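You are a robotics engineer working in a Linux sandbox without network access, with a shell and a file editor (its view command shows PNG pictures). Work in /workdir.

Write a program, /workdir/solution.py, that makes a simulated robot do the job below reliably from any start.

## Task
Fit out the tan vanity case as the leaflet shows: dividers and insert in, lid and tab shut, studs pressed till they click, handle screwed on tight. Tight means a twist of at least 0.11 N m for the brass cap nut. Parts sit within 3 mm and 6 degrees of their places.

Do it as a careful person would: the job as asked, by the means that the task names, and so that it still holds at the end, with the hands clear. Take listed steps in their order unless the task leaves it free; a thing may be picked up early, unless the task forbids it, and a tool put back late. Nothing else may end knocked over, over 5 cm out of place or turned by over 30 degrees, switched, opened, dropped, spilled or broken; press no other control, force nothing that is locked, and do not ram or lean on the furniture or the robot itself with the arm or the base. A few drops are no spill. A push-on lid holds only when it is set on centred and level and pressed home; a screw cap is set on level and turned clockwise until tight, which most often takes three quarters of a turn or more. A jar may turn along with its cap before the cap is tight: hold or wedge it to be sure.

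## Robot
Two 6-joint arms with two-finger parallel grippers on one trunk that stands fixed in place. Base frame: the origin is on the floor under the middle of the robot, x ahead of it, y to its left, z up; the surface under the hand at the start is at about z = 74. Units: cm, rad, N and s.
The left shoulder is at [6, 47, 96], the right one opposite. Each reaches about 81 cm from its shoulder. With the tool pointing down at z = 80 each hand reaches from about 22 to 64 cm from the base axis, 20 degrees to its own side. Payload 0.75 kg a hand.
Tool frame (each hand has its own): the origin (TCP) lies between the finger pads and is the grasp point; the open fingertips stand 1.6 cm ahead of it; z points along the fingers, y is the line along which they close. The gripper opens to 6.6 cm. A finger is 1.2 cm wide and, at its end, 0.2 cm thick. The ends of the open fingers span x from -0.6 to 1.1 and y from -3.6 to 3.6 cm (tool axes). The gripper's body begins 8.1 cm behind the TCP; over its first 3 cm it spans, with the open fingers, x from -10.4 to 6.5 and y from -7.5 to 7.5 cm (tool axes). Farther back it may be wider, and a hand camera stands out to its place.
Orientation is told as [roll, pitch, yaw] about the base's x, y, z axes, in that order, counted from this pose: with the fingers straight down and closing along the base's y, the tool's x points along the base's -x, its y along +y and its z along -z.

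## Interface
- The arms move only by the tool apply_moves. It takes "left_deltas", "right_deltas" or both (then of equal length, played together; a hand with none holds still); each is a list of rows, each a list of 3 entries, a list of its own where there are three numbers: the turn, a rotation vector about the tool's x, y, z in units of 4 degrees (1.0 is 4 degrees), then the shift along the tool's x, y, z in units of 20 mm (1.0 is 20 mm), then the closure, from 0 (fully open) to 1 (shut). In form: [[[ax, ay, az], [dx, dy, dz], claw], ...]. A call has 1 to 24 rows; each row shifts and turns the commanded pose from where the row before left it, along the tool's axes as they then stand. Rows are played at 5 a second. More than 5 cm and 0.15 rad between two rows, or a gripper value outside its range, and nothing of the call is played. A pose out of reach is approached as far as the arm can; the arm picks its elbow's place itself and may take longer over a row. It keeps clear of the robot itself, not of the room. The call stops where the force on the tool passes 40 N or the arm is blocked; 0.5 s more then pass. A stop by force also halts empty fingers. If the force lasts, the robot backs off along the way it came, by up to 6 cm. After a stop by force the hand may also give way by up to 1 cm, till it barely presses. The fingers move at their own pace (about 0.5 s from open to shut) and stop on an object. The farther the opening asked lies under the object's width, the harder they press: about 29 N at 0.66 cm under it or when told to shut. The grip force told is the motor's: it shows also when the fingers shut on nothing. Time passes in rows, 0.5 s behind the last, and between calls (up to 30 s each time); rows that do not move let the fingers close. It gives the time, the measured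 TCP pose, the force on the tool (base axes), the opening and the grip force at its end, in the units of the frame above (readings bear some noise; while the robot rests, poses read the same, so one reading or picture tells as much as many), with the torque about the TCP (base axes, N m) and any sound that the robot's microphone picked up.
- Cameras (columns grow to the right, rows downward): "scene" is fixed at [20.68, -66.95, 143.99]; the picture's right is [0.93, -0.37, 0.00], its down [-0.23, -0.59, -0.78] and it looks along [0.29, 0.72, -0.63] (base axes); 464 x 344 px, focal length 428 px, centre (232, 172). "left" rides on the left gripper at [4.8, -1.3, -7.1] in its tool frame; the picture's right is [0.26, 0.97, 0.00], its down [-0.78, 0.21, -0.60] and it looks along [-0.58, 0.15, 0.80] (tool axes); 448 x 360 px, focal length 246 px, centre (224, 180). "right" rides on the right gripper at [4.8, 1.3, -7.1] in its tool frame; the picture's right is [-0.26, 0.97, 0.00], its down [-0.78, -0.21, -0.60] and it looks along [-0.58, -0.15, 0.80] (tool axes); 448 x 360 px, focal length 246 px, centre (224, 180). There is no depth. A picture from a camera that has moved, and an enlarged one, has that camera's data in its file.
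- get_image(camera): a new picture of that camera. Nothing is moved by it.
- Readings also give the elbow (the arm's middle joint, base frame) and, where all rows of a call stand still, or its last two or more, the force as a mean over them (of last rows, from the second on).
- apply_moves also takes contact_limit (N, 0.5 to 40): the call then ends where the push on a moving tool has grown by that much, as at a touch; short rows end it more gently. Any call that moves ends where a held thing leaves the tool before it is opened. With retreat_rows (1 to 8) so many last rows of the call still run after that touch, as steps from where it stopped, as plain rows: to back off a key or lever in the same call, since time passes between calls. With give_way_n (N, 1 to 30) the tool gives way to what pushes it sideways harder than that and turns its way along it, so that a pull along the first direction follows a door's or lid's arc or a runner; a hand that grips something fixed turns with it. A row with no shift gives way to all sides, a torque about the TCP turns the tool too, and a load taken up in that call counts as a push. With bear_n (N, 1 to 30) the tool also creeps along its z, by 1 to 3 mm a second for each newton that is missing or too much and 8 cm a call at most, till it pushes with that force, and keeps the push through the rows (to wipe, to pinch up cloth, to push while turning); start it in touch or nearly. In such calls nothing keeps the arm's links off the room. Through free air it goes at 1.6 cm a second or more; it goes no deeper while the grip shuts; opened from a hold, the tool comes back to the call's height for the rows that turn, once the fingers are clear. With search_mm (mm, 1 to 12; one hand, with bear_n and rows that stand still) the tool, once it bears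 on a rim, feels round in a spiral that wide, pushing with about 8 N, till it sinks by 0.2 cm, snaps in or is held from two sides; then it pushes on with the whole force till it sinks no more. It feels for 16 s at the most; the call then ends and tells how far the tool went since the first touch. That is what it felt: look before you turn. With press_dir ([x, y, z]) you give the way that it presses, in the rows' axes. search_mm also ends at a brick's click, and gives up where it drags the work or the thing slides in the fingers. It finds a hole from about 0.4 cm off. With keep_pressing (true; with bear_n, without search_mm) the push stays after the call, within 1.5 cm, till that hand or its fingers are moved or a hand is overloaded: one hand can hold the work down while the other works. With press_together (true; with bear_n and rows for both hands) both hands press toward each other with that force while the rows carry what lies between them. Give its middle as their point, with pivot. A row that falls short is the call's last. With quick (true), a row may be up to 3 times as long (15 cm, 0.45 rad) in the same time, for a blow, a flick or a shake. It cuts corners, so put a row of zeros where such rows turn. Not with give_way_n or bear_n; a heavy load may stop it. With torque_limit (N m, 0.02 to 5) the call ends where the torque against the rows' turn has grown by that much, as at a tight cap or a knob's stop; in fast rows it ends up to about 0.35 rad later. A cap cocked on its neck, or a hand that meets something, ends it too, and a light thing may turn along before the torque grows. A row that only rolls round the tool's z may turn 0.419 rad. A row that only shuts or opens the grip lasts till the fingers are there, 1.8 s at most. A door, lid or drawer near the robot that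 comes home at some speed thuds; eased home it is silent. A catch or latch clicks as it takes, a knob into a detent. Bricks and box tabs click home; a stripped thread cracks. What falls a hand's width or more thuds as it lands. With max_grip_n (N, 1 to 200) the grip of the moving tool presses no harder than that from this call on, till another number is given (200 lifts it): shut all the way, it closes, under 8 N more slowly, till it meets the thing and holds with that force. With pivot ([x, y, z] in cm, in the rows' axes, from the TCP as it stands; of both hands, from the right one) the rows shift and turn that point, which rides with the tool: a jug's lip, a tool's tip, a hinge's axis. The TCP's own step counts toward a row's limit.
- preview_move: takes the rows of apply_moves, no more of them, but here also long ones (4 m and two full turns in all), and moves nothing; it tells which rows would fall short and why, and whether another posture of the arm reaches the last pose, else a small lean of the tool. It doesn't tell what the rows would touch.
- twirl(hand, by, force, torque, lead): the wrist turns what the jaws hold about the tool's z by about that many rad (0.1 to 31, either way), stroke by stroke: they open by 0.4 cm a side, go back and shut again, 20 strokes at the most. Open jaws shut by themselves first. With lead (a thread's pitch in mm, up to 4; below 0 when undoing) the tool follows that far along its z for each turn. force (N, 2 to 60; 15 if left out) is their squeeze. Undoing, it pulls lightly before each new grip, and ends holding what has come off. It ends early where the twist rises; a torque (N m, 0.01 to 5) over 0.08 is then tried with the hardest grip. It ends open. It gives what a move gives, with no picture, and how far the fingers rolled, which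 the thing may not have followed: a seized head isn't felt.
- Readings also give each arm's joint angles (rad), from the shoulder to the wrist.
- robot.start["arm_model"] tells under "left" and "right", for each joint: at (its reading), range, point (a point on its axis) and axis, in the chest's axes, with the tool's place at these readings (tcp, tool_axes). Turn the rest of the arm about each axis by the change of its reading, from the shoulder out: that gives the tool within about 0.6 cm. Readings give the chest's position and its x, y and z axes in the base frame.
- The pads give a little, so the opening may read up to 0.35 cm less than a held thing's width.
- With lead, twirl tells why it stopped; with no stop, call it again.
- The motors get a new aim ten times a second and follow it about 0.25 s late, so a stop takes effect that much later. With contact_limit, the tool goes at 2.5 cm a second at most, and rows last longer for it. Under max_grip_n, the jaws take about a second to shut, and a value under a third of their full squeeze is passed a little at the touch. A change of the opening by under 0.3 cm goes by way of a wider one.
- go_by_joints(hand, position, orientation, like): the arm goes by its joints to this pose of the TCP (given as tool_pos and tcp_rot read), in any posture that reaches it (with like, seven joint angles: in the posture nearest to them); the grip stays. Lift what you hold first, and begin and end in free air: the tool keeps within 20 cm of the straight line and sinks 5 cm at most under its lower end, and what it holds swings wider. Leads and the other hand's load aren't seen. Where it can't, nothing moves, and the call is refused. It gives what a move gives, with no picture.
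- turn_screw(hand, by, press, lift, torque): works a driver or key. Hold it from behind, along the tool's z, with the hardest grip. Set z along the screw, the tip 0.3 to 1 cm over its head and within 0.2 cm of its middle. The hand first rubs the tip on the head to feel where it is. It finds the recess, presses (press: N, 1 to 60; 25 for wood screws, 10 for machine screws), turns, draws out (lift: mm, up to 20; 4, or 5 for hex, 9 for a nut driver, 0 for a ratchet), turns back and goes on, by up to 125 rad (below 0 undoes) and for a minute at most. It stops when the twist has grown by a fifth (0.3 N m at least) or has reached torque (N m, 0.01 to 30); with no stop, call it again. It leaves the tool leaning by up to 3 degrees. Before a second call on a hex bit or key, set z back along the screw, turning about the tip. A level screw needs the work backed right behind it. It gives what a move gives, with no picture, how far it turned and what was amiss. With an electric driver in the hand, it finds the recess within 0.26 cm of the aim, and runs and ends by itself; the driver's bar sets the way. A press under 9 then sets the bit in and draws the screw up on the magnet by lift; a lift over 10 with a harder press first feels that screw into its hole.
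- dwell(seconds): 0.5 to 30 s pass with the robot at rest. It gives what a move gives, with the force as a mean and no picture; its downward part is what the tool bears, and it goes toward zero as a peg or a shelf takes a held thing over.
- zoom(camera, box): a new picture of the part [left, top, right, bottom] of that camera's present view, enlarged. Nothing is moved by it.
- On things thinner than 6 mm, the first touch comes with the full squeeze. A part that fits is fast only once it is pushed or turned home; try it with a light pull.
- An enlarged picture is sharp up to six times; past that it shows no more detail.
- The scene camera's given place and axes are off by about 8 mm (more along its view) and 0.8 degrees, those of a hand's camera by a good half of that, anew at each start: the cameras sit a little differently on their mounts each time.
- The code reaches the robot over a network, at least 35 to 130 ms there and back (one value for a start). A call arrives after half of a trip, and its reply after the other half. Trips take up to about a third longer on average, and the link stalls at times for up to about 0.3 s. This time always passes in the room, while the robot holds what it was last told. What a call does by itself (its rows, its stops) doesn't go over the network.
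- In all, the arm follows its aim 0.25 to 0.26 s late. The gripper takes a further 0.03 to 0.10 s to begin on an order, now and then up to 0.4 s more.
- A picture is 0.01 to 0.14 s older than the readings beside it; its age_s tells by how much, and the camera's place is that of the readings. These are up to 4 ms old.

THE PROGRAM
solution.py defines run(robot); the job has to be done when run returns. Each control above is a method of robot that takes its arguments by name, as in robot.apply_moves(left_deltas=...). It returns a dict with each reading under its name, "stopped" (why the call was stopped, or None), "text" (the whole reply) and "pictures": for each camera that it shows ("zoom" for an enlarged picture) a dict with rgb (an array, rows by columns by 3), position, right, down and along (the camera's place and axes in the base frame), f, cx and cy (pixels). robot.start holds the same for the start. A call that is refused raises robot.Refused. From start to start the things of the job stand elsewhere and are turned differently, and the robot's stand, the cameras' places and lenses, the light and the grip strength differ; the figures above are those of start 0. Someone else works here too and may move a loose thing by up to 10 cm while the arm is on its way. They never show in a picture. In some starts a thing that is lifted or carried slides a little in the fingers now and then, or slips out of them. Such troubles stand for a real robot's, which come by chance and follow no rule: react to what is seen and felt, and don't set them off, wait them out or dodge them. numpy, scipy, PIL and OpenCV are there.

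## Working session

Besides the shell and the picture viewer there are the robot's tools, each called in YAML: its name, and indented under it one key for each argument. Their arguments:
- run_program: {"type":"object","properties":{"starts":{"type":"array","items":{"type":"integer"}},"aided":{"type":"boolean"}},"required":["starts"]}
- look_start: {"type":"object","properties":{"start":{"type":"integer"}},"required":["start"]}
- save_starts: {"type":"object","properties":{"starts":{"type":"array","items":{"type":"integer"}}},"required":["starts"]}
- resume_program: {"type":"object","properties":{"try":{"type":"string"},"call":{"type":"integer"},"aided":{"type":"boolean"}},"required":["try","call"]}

Start 0 reads:
time: 0.0
left_tool_pos: [33.25, 11.74, 102.87]
left_tcp_rot: [0.012, 0.01, -0.003]
left_force: [-0.2, -0.3, -0.2]
left_torque: [0.0, -0.01, 0.01]
left_opening: 6.59
left_finger_force: 0.1
left_joint angles: [0.913, 0.312, 0.0, 1.253, 0.002, 1.592, 0.908]
left_elbow: [15.1, 35.2, 122.71]
right_tool_pos: [26.07, -12.42, 108.34]
right_tcp_rot: [-0.012, 0.005, 0.003]
right_force: [0.6, 1.5, 1.0]
right_torque: [0.0, 0.03, 0.0]
right_opening: 6.59
right_finger_force: 0.1
right_joint angles: [1.045, 0.154, 0.0, 1.299, -0.002, 1.703, 1.042]
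right_elbow: [11.2, -38.01, 124.71]
chest position: [-0.0, 0.02, 96.0]
chest axes: [[1.0, 0.0, 0.0], [0.0, 1.0, 0.0], [0.0, 0.0, 1.0]]
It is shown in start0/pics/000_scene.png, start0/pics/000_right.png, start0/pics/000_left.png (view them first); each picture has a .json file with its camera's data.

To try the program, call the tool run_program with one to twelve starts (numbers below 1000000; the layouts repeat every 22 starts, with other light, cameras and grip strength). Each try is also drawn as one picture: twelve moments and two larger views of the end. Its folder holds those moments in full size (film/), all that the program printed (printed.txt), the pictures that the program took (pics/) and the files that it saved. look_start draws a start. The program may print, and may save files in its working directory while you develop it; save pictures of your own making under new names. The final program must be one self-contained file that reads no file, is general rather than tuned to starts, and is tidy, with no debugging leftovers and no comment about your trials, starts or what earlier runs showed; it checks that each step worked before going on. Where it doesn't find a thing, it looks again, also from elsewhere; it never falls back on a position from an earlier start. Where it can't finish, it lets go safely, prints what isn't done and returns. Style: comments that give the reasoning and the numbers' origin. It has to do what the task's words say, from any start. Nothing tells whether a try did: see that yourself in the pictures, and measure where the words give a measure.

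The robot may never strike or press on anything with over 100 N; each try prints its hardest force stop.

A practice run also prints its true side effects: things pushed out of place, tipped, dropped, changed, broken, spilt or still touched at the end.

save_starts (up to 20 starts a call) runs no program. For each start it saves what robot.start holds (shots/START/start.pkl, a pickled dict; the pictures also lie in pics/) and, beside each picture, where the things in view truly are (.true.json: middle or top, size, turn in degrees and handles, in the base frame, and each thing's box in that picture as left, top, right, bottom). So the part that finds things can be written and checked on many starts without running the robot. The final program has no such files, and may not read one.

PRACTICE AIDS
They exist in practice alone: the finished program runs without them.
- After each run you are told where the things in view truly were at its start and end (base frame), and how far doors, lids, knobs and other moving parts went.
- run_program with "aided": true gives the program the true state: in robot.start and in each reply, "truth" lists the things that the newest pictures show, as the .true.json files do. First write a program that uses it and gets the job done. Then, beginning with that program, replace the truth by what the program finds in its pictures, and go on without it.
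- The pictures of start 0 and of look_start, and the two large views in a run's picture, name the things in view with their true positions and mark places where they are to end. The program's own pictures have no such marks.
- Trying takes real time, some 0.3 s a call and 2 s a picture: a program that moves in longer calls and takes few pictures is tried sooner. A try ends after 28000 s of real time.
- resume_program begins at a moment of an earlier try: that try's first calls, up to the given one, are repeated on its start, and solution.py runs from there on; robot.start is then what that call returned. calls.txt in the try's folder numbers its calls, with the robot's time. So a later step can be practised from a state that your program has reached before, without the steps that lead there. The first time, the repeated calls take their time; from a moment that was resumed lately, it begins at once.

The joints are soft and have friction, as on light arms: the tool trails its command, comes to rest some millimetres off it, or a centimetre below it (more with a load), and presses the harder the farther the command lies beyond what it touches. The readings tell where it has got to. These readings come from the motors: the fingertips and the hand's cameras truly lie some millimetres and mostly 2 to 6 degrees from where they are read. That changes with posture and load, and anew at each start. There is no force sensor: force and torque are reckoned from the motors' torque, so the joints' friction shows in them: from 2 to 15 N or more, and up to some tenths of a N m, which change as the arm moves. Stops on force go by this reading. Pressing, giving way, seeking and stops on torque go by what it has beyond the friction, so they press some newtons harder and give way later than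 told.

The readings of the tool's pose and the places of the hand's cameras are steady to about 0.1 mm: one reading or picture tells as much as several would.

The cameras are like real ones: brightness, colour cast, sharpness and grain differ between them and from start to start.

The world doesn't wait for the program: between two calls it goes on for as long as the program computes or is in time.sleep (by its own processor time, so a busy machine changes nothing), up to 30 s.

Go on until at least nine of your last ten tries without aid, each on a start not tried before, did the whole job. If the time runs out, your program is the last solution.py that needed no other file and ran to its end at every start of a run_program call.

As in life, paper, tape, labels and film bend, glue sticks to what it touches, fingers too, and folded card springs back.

```bash
cd /workdir; ls -laR . | head -50; cat start0/pics/*.json; nproc; free -g; python3 -V
```

```text
.:
total 16
drwxr-xr-x  4 agent agent 4096 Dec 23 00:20 .
drwxr-xr-x 22 root  root  4096 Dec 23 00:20 ..
drwxr-xr-x  2 agent agent 4096 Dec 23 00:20 pics
drwxr-xr-x  3 agent agent 4096 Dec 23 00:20 start0

./pics:
total 8
drwxr-xr-x 2 agent agent 4096 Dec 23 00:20 .
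drwxr-xr-x 4 agent agent 4096 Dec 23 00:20 ..

./start0:
total 12
drwxr-xr-x 3 agent agent 4096 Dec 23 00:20 .
drwxr-xr-x 4 agent agent 4096 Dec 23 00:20 ..
drwxr-xr-x 2 agent agent 4096 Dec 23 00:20 pics

./start0/pics:
total 760
drwxr-xr-x 2 agent agent   4096 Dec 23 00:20 .
drwxr-xr-x 3 agent agent   4096 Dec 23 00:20 ..
-rw-r--r-- 1 agent agent    196 Jan  1  1970 000_left.json
-rw-r--r-- 1 agent agent 230215 Jan  1  1970 000_left.png
-rw-r--r-- 1 agent agent    198 Jan  1  1970 000_right.json
-rw-r--r-- 1 agent agent 249246 Jan  1  1970 000_right.png
-rw-r--r-- 1 agent agent    197 Jan  1  1970 000_scene.json
-rw-r--r-- 1 agent agent 273084 Jan  1  1970 000_scene.png
{"position": [28.54, 10.37, 109.97], "right": [-0.2529, 0.9674, 0.0146], "down": [0.7824, 0.1956, 0.5913], "along": [0.5691, 0.1611, -0.8063], "f": 246.3, "cx": 224.0, "cy": 180.0, "age_s": 0.027}{"position": [21.29, -11.05, 115.36], "right": [0.2532, 0.9673, -0.0123], "down": [0.7786, -0.1963, 0.596], "along": [0.5742, -0.1605, -0.8029], "f": 246.3, "cx": 224.0, "cy": 180.0, "age_s": 0.022}{"position": [20.68, -66.95, 143.99], "right": [0.9296, -0.3686, 0.0], "down": [-0.2323, -0.5859, -0.7764], "along": [0.2861, 0.7217, -0.6303], "f": 427.6, "cx": 232.0, "cy": 172.0, "age_s": 0.052}2
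               total        used        free      shared  buff/cache   available
Mem:               3           0           3           0           0           3
Swap:              0           0           0
Python 3.13.15
```

View /workdir/start0/pics/000_scene.png

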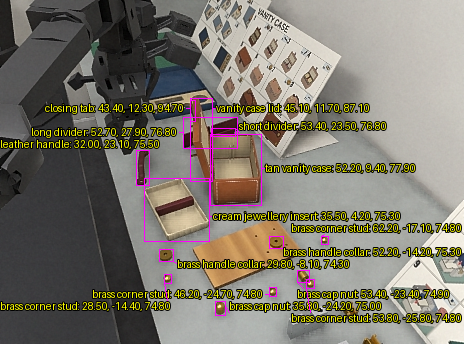

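View /workdir/start0/pics/000_right.png

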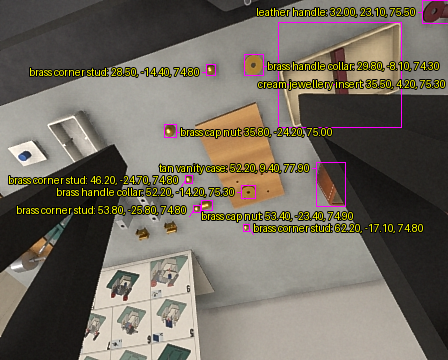

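View /workdir/start0/pics/000_left.png

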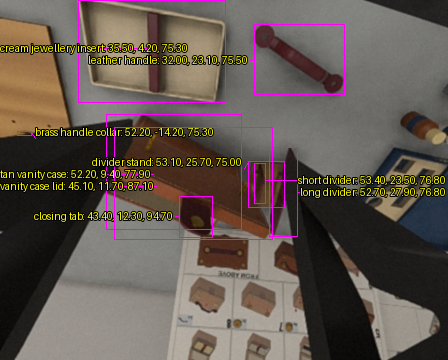

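save_starts:
  starts: [0,1,2,3,4,5,6,7,8,9,10,11]

```text
shots/0: start.pkl, pics/000_scene.true.json, pics/000_right.true.json, pics/000_left.true.json
shots/1: start.pkl, pics/000_scene.true.json, pics/000_right.true.json, pics/000_left.true.json
shots/2: start.pkl, pics/000_scene.true.json, pics/000_right.true.json, pics/000_left.true.json
shots/3: start.pkl, pics/000_scene.true.json, pics/000_right.true.json, pics/000_left.true.json
shots/4: start.pkl, pics/000_scene.true.json, pics/000_right.true.json, pics/000_left.true.json
shots/5: start.pkl, pics/000_scene.true.json, pics/000_right.true.json, pics/000_left.true.json
shots/6: start.pkl, pics/000_scene.true.json, pics/000_right.true.json, pics/000_left.true.json
shots/7: start.pkl, pics/000_scene.true.json, pics/000_right.true.json, pics/000_left.true.json
shots/8: start.pkl, pics/000_scene.true.json, pics/000_right.true.json, pics/000_left.true.json
shots/9: start.pkl, pics/000_scene.true.json, pics/000_right.true.json, pics/000_left.true.json
shots/10: start.pkl, pics/000_scene.true.json, pics/000_right.true.json, pics/000_left.true.json
shots/11: start.pkl, pics/000_scene.true.json, pics/000_right.true.json, pics/000_left.true.json
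```

```bash
cd /workdir; cat > solution.py <<'E'
def run(robot):
    print(robot.start.keys())
    print(robot.start.get('text'))
    print(robot.start.get('arm_model'))
    print(robot.start.get('truth'))
    print([a for a in dir(robot) if not a.startswith('_')])
    for box in ([190,0,350,150],[190,0,280,70],[250,20,340,90],[200,50,290,120],[240,80,330,150],[180,90,290,210],[130,140,230,245],[150,220,340,330],[340,220,464,344]):
        r=robot.zoom(camera='scene',box=box)
        print(r['text'])
E
```

```text
(no output)
```

run_program:
  starts: [0]
  aided: true

```text
start 0: the program ran to its end; ended at 1 s after 9 calls; force stops 0; side effects: none; picture: runs/002_start0/film.png
truly, at the start (base frame, cm): tan vanity case middle [52.2, 9.4, 77.9], turned 72.0 degrees; long divider middle [52.7, 27.9, 76.8], turned 9.0 degrees; short divider middle [53.4, 23.5, 76.8], turned 9.0 degrees; cream jewellery insert middle [35.5, 4.2, 75.3], turned 95.0 degrees; leather handle middle [32.0, 23.1, 75.5], turned -106.0 degrees; brass handle collar middle [52.2, -14.2, 75.3], turned 59.0 degrees; brass handle collar middle [29.8, -8.1, 74.3], turned 56.0 degrees; brass cap nut middle [53.4, -23.4, 74.9], turned 177.0 degrees; brass cap nut middle [35.8, -24.2, 75.0], turned 75.0 degrees; brass corner stud middle [53.8, -25.8, 74.8], turned -50.0 degrees; brass corner stud middle [46.2, -24.7, 74.8], turned -14.0 degrees; brass corner stud middle [62.2, -17.1, 74.8], turned 111.0 degrees; brass corner stud middle [28.5, -14.4, 74.8], turned -176.0 degrees; closing tab middle [43.4, 12.3, 94.7], turned to 85.0 degrees (shut 0.0, open 100.0); vanity case lid middle [45.1, 11.7, 87.1], turned to 102.0 degrees (shut 0.0, open 102.0); divider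 stand middle [53.1, 25.7, 75.0], turned -81.0 degrees
truly, at the end (base frame, cm): tan vanity case middle [52.2, 9.4, 77.9], turned 72.0 degrees; long divider middle [52.7, 27.9, 76.8], turned 9.0 degrees; short divider middle [53.4, 23.5, 76.8], turned 9.0 degrees; cream jewellery insert middle [35.5, 4.2, 75.3], turned 95.0 degrees; leather handle middle [32.0, 23.1, 75.5], turned -106.0 degrees; brass handle collar middle [52.2, -14.2, 75.3], turned 59.0 degrees; brass handle collar middle [29.8, -8.1, 74.3], turned 56.0 degrees; brass cap nut middle [53.4, -23.4, 74.9], turned 177.0 degrees; brass cap nut middle [35.8, -24.2, 75.0], turned 75.0 degrees; brass corner stud middle [53.8, -25.8, 74.8], turned -50.0 degrees; brass corner stud middle [46.2, -24.7, 74.8], turned -14.0 degrees; brass corner stud middle [62.2, -17.1, 74.8], turned 111.0 degrees; brass corner stud middle [28.5, -14.4, 74.8], turned -176.0 degrees; closing tab middle [43.4, 12.3, 94.7], turned to 85.0 degrees (shut 0.0, open 100.0); vanity case lid middle [45.1, 11.7, 87.1], turned to 102.0 degrees (shut 0.0, open 102.0); divider stand middle [53.1, 25.7, 75.0], turned -81.0 degrees
truly, parts that move: closing tab turns from 0 (shut) to 100 (open) degrees: 85 at the start, 85 to 85 on the way, 85 at the end; vanity case lid turns from 0 (shut) to 102 (open) degrees: 102 at the start, 102 to 102 on the way, 102 at the end
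p_z': [74.6, 79.0]}, {'name': 'short divider', 'centre': [53.4, 23.5, 76.8], 'size': [9.8, 0.4, 4.4], 'yaw': 9.0, 'tilt': 0, 'foot_top_z': [74.6, 79.0]}, {'name': 'cream jewellery insert', 'centre': [35.5, 4.2, 75.3], 'size': [16.7, 9.7, 2.6], 'yaw': 95.0, 'tilt': 0, 'foot_top_z': [74.0, 76.6]}, {'name': 'leather handle', 'centre': [32.0, 23.1, 75.5], 'size': [14.6, 2.6, 3.0], 'yaw': -106.0, 'tilt': 0, 'foot_top_z': [74.0, 77.0]}, {'name': 'brass handle collar', 'centre': [52.2, -14.2, 75.3], 'size': [2.8, 2.8, 0.7], 'yaw': 59.0, 'tilt': 0, 'foot_top_z': [75.0, 75.7]}, {'name': 'brass handle collar', 'centre': [29.8, -8.1, 74.3], 'size': [2.8, 2.8, 0.7], 'yaw': 56.0, 'tilt': 0, 'foot_top_z': [74.0, 74.7]}, {'name': 'brass cap nut', 'centre': [53.4, -23.4, 74.9], 'size': [1.8, 1.8, 2.0], 'yaw': 177.0, 'tilt': 87, 'foot_top_z': [73.7, 76.1]}, {'name': 'brass cap nut', 'centre': [35.8, -24.2, 75.0], 'size': [1.8, 1.8, 2.0], 'yaw': 75.0, 'tilt': 0, 'foot_top_z': [74.0, 76.0]}, {'name': 'brass corner stud', 'centre': [53.8, -25.8, 74.8], 'size': [1.4, 1.4, 1.7], 'yaw': -50.0, 'tilt': 0, 'foot_top_z': [74.0, 75.7]}, {'name': 'brass corner stud', 'centre': [46.2, -24.7, 74.8], 'size': [1.4, 1.4, 1.7], 'yaw': -14.0, 'tilt': 0, 'foot_top_z': [74.0, 75.7]}, {'name': 'brass corner stud', 'centre': [62.2, -17.1, 74.8], 'size': [1.4, 1.4, 1.7], 'yaw': 111.0, 'tilt': 0, 'foot_top_z': [74.0, 75.7]}, {'name': 'brass corner stud', 'centre': [28.5, -14.4, 74.8], 'size': [1.4, 1.4, 1.7], 'yaw': -176.0, 'tilt': 0, 'foot_top_z': [74.0, 75.7]}, {'name': 'closing tab', 'centre': [43.4, 12.3, 94.7], 'moves': 'turns', 'axis': [-0.31, -0.95, 0.0], 'pivot': [43.7, 12.2, 92.7], 'now': 85.0, 'shut_open': [0.0, 100.0]}, {'name': 'vanity case lid', 'centre': [45.1, 11.7, 87.1], 'handles': [[45.5, 16.8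, 92.5]], 'moves': 'turns', 'axis': [-0.31, -0.95, 0.0], 'pivot': [46.9, 11.2, 81.8], 'now': 102.0, 'shut_open': [0.0, 102.0]}, {'name': 'divider stand', 'centre': [53.1, 25.7, 75.0], 'size': [7.2, 10.0, 2.0], 'yaw': -81.0, 'tilt': 0, 'foot_top_z': [74.0, 76.0]}]
['Refused', 'start']
2.29 times; it has an f, cx and cy of its own
4.91 times; it has an f, cx and cy of its own
4.91 times; it has an f, cx and cy of its own
4.91 times; it has an f, cx and cy of its own
4.91 times; it has an f, cx and cy of its own
2.87 times; it has an f, cx and cy of its own
3.28 times; it has an f, cx and cy of its own
2.44 times; it has an f, cx and cy of its own
2.77 times; it has an f, cx and cy of its own
```

```bash
cd /workdir; ls -R runs | head -60; cat runs/002_start0/printed.txt; cat runs/002_start0/calls.txt; cat shots/0/pics/000_scene.true.json
```

```text
runs:
002_start0

runs/002_start0:
calls.txt
film
film.png
pics
printed.txt
solution.py

runs/002_start0/film:
00_0s.png
01_0s.png
02_0s.png
03_0s.png
04_0s.png
05_0s.png
06_1s.png
07_1s.png
08_1s.png
09_1s.png
10_1s.png
11_1s.png

runs/002_start0/pics:
000_left.json
000_left.png
000_right.json
000_right.png
000_scene.json
000_scene.png
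001_zoom.json
001_zoom.png
002_zoom.json
002_zoom.png
003_zoom.json
003_zoom.png
004_zoom.json
004_zoom.png
005_zoom.json
005_zoom.png
006_zoom.json
006_zoom.png
007_zoom.json
007_zoom.png
008_zoom.json
008_zoom.png
009_zoom.json
009_zoom.png
dict_keys(['stopped', 'text', 'time', 'left_tool_pos', 'left_tcp_rot', 'left_force', 'left_torque', 'left_opening', 'left_finger_force', 'left_joint angles', 'left_elbow', 'right_tool_pos', 'right_tcp_rot', 'right_force', 'right_torque', 'right_opening', 'right_finger_force', 'right_joint angles', 'right_elbow', 'chest position', 'chest axes', 'truth', 'pictures', 'arm_model'])
time: 0.0
left_tool_pos: [33.25, 11.74, 102.87]
left_tcp_rot: [0.012, 0.01, -0.003]
left_force: [-0.2, -0.3, -0.2]
left_torque: [0.0, -0.01, 0.01]
left_opening: 6.59
left_finger_force: 0.1
left_joint angles: [0.913, 0.312, 0.0, 1.253, 0.002, 1.592, 0.908]
left_elbow: [15.1, 35.2, 122.71]
right_tool_pos: [26.07, -12.42, 108.34]
right_tcp_rot: [-0.012, 0.005, 0.003]
right_force: [0.6, 1.5, 1.0]
right_torque: [0.0, 0.03, 0.0]
right_opening: 6.59
right_finger_force: 0.1
right_joint angles: [1.045, 0.154, 0.0, 1.299, -0.002, 1.703, 1.042]
right_elbow: [11.2, -38.01, 124.71]
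chest position: [-0.0, 0.02, 96.0]
chest axes: [[1.0, 0.0, 0.0], [0.0, 1.0, 0.0], [0.0, 0.0, 1.0]]
{'left': {'at': [0.91228, 0.31259, 0.0, 1.2535, 0.0014, 1.59261, 0.90844], 'range': [[-3.05433, 3.05433], [-1.81514, 1.22173], [0.0, 0.0], [0.03491, 3.10669], [-3.05433, 3.05433], [-1.8326, 2.19911], [-3.05433, 3.05433]], 'point': [[6.0, 47.0, -4.8], [6.0, 47.0, 0.0], [6.0, 47.0, 0.0], [15.11, 35.22, 26.71], [27.35, 19.4, 26.81], [33.47, 11.49, 26.86], [33.35, 11.62, 16.39]], 'axis': [[0.0, 0.0, -1.0], [0.7909, 0.6119, 0.0], [0.0, 0.0, 0.0], [0.7909, 0.6119, 0.0], [-0.6119, 0.7909, -0.0048], [0.791, 0.6119, -0.0015], [0.0116, -0.0125, 0.9999]], 'slides': [False, False, False, False, False, False, False], 'tcp': [33.25, 11.74, 6.89], 'tool_axes': [[-0.9999, 0.0031, 0.0108], [0.0033, 0.9999, 0.0125], [-0.0108, 0.0125, -0.9999]]}, 'right': {'at': [1.04545, 0.15289, 0.0, 1.2987, -0.00122, 1.70274, 1.04179], 'range': [[-3.05433, 3.05433], [-1.81514, 1.22173], [0.0, 0.0], [0.03491, 3.10669], [-3.05433, 3.05433], [-1.8326, 2.19911], [-3.05433, 3.05433]], 'point': [[6.0, -47.0, -4.81], [6.0, -47.0, 0.0], [6.0, -47.0, 0.0], [11.24, -37.95, 28.74], [21.2, -20.77, 31.12], [26.18, -12.18, 32.31], [26.13, -12.31, 21.84]], 'axis': [[0.0, 0.0, 1.0], [-0.8652, 0.5015, 0.0], [0.0, 0.0, 0.0], [-0.8652, 0.5015, 0.0], [0.4979, 0.859, 0.1189], [-0.8651, 0.5016, -0.0011], [-0.0054, -0.0116, -0.9999]], 'slides': [False, False, False, False, False, False, False], 'tcp': [26.08, -12.42, 12.34], 'tool_axes': [[-1.0, -0.0028, 0.0046], [-0.0028, 0.9999, -0.0115], [-0.0046, -0.0115, -0.9999]]}}
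[{'name': 'tan vanity case', 'centre': [52.2, 9.4, 77.9], 'size': [18.0, 11.0, 7.8], 'yaw': 72.0, 'tilt': 0, 'foot_top_z': [74.0, 81.8]}, {'name': 'long divider', 'centre': [52.7, 27.9, 76.8], 'size': [16.8, 0.4, 4.4], 'yaw': 9.0, 'tilt': 0, 'foot_top_z': [74.6, 79.0]}, {'name': 'short divider', 'centre': [53.4, 23.5, 76.8], 'size': [9.8, 0.4, 4.4], 'yaw': 9.0, 'tilt': 0, 'foot_top_z': [74.6, 79.0]}, {'name': 'cream jewellery insert', 'centre': [35.5, 4.2, 75.3], 'size': [16.7, 9.7, 2.6], 'yaw': 95.0, 'tilt': 0, 'foot_top_z': [74.0, 76.6]}, {'name': 'leather handle', 'centre': [32.0, 23.1, 75.5], 'size': [14.6, 2.6, 3.0], 'yaw': -106.0, 'tilt': 0, 'foot_top_z': [74.0, 77.0]}, {'name': 'brass handle collar', 'centre': [52.2, -14.2, 75.3], 'size': [2.8, 2.8, 0.7], 'yaw': 59.0, 'tilt': 0, 'foot_top_z': [75.0, 75.7]}, {'name': 'brass handle collar', 'centre': [29.8, -8.1, 74.3], 'size': [2.8, 2.8, 0.7], 'yaw': 56.0, 'tilt': 0, 'foot_top_z': [74.0, 74.7]}, {'name': 'brass cap nut', 'centre': [53.4, -23.4, 74.9], 'size': [1.8, 1.8, 2.0], 'yaw': 177.0, 'tilt': 87, 'foot_top_z': [73.7, 76.1]}, {'name': 'brass cap nut', 'centre': [35.8, -24.2, 75.0], 'size': [1.8, 1.8, 2.0], 'yaw': 75.0, 'tilt': 0, 'foot_top_z': [74.0, 76.0]}, {'name': 'brass corner stud', 'centre': [53.8, -25.8, 74.8], 'size': [1.4, 1.4, 1.7], 'yaw': -50.0, 'tilt': 0, 'foot_top_z': [74.0, 75.7]}, {'name': 'brass corner stud', 'centre': [46.2, -24.7, 74.8], 'size': [1.4, 1.4, 1.7], 'yaw': -14.0, 'tilt': 0, 'foot_top_z': [74.0, 75.7]}, {'name': 'brass corner stud', 'centre': [62.2, -17.1, 74.8], 'size': [1.4, 1.4, 1.7], 'yaw': 111.0, 'tilt': 0, 'foot_top_z': [74.0, 75.7]}, {'name': 'brass corner stud', 'centre': [28.5, -14.4, 74.8], 'size': [1.4, 1.4, 1.7], 'yaw': -176.0, 'tilt': 0, 'foot_top_z': [74.0, 75.7]}, {'name':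 'closing tab', 'centre': [43.4, 12.3, 94.7], 'moves': 'turns', 'axis': [-0.31, -0.95, 0.0], 'pivot': [43.7, 12.2, 92.7], 'now': 85.0, 'shut_open': [0.0, 100.0]}, {'name': 'vanity case lid', 'centre': [45.1, 11.7, 87.1], 'handles': [[45.5, 16.8, 92.5]], 'moves': 'turns', 'axis': [-0.31, -0.95, 0.0], 'pivot': [46.9, 11.2, 81.8], 'now': 102.0, 'shut_open': [0.0, 102.0]}, {'name': 'divider stand', 'centre': [53.1, 25.7, 75.0], 'size': [7.2, 10.0, 2.0], 'yaw': -81.0, 'tilt': 0, 'foot_top_z': [74.0, 76.0]}]
['Refused', 'start']
2.29 times; it has an f, cx and cy of its own
4.91 times; it has an f, cx and cy of its own
4.91 times; it has an f, cx and cy of its own
4.91 times; it has an f, cx and cy of its own
4.91 times; it has an f, cx and cy of its own
2.87 times; it has an f, cx and cy of its own
3.28 times; it has an f, cx and cy of its own
2.44 times; it has an f, cx and cy of its own
2.77 times; it has an f, cx and cy of its own
1 0.1 s zoom
2 0.2 s zoom
3 0.3 s zoom
4 0.5 s zoom
5 0.6 s zoom
6 0.7 s zoom
7 0.9 s zoom
8 1.0 s zoom
9 1.1 s zoom
{"time_s": 0.0, "things": [{"name": "tan vanity case", "centre": [52.2, 9.4, 77.9], "size": [18.0, 11.0, 7.8], "yaw": 72.0, "tilt": 0, "foot_top_z": [74.0, 81.8], "box": [210, 134, 261, 205]}, {"name": "long divider", "centre": [52.7, 27.9, 76.8], "size": [16.8, 0.4, 4.4], "yaw": 9.0, "tilt": 0, "foot_top_z": [74.6, 79.0], "box": [183, 117, 237, 148]}, {"name": "short divider", "centre": [53.4, 23.5, 76.8], "size": [9.8, 0.4, 4.4], "yaw": 9.0, "tilt": 0, "foot_top_z": [74.6, 79.0], "box": [211, 128, 235, 136]}, {"name": "cream jewellery insert", "centre": [35.5, 4.2, 75.3], "size": [16.7, 9.7, 2.6], "yaw": 95.0, "tilt": 0, "foot_top_z": [74.0, 76.6], "box": [144, 178, 209, 241]}, {"name": "leather handle", "centre": [32.0, 23.1, 75.5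], "size": [14.6, 2.6, 3.0], "yaw": -106.0, "tilt": 0, "foot_top_z": [74.0, 77.0], "box": [136, 150, 149, 185]}, {"name": "brass handle collar", "centre": [52.2, -14.2, 75.3], "size": [2.8, 2.8, 0.7], "yaw": 59.0, "tilt": 0, "foot_top_z": [75.0, 75.7], "box": [269, 236, 283, 248]}, {"name": "brass handle collar", "centre": [29.8, -8.1, 74.3], "size": [2.8, 2.8, 0.7], "yaw": 56.0, "tilt": 0, "foot_top_z": [74.0, 74.7], "box": [159, 249, 173, 261]}, {"name": "brass cap nut", "centre": [53.4, -23.4, 74.9], "size": [1.8, 1.8, 2.0], "yaw": 177.0, "tilt": 87, "foot_top_z": [73.7, 76.1], "box": [297, 270, 309, 282]}, {"name": "brass cap nut", "centre": [35.8, -24.2, 75.0], "size": [1.8, 1.8, 2.0], "yaw": 75.0, "tilt": 0, "foot_top_z": [74.0, 76.0], "box": [215, 301, 225, 315]}, {"name": "brass corner stud", "centre": [53.8, -25.8, 74.8], "size": [1.4, 1.4, 1.7], "yaw": -50.0, "tilt": 0, "foot_top_z": [74.0, 75.7], "box": [306, 279, 314, 288]}, {"name": "brass corner stud", "centre": [46.2, -24.7, 74.8], "size": [1.4, 1.4, 1.7], "yaw": -14.0, "tilt": 0, "foot_top_z": [74.0, 75.7], "box": [269, 287, 276, 296]}, {"name": "brass corner stud", "centre": [62.2, -17.1, 74.8], "size": [1.4, 1.4, 1.7], "yaw": 111.0, "tilt": 0, "foot_top_z": [74.0, 75.7], "box": [321, 236, 328, 244]}, {"name": "brass corner stud", "centre": [28.5, -14.4, 74.8], "size": [1.4, 1.4, 1.7], "yaw": -176.0, "tilt": 0, "foot_top_z": [74.0, 75.7], "box": [164, 274, 171, 283]}, {"name": "closing tab", "centre": [43.4, 12.3, 94.7], "moves": "turns", "axis": [-0.31, -0.95, 0.0], "pivot": [43.7, 12.2, 92.7], "now": 85.0, "shut_open": [0.0, 100.0], "box": [190, 100, 195, 121]}, {"name": "vanity case lid", "centre": [45.1, 11.7, 87.1], "handles": [[45.5, 16.8, 92.5]], "moves": "turns", "axis": [-0.31, -0.95, 0.0], "pivot":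 [46.9, 11.2, 81.8], "now": 102.0, "shut_open": [0.0, 102.0], "box": [190, 98, 212, 181]}, {"name": "divider stand", "centre": [53.1, 25.7, 75.0], "size": [7.2, 10.0, 2.0], "yaw": -81.0, "tilt": 0, "foot_top_z": [74.0, 76.0]}]}
```

View /workdir/runs/002_start0/film.png

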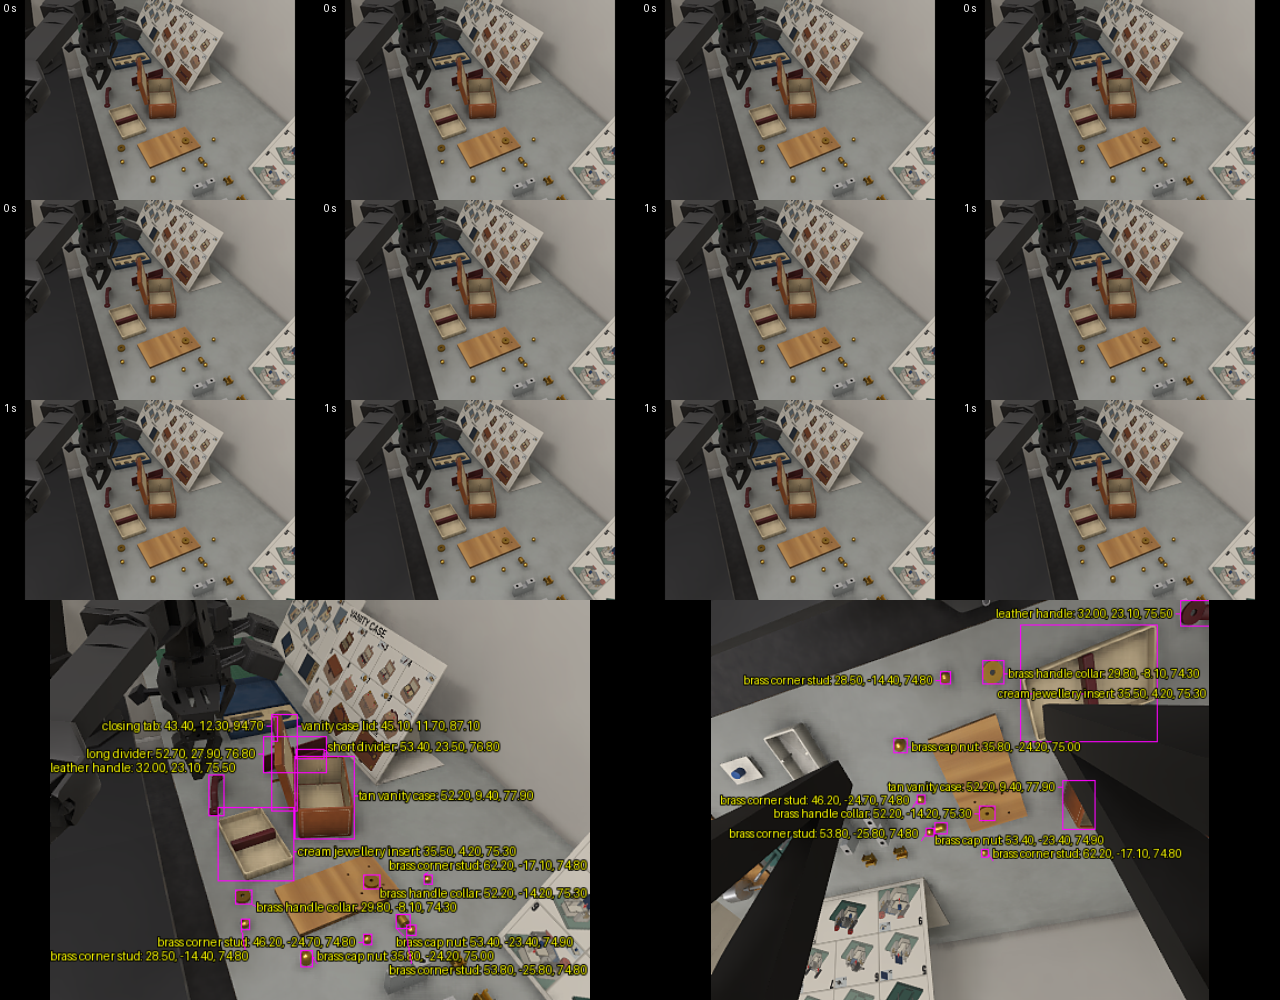

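View /workdir/runs/002_start0/pics/001_zoom.png

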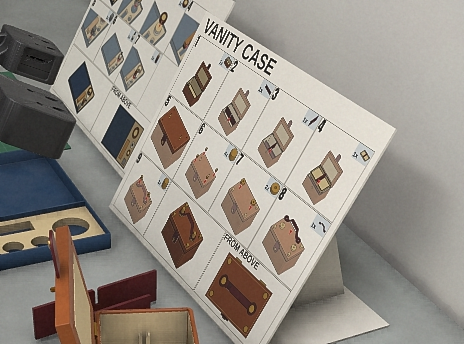

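```bash
cd /workdir; mkdir -p tools tmp; cat > tools/mont.py <<'E'
import sys,cv2,numpy as np
# usage: mont.py out cols scale files...
out=sys.argv[1]; cols=int(sys.argv[2]); sc=float(sys.argv[3]); fs=sys.argv[4:]
ims=[]
for f in fs:
    im=cv2.imread(f)
    im=cv2.resize(im,None,fx=sc,fy=sc,interpolation=cv2.INTER_CUBIC if sc>1 else cv2.INTER_AREA)
    cv2.putText(im,'/'.join(f.split('/')[-3:]).replace('pics/','')[-34:],(3,12),cv2.FONT_HERSHEY_SIMPLEX,0.4,(0,255,255),1)
    ims.append(im)
h=max(i.shape[0] for i in ims); w=max(i.shape[1] for i in ims)
rows=(len(ims)+cols-1)//cols
M=np.zeros((rows*h,cols*w,3),np.uint8)
for k,i in enumerate(ims):
    M[k//cols*h:k//cols*h+i.shape[0],k%cols*w:k%cols*w+i.shape[1]]=i
cv2.imwrite(out,M)
E
python3 tools/mont.py tmp/m.png 3 1 runs/002_start0/pics/00[2-9]_zoom.png; python3 tools/mont.py tmp/m2.png 3 1 shots/{0,1,2,3,4,5,6,7,8,9,10,11}/pics/000_scene.png
```

```text
(no output)
```

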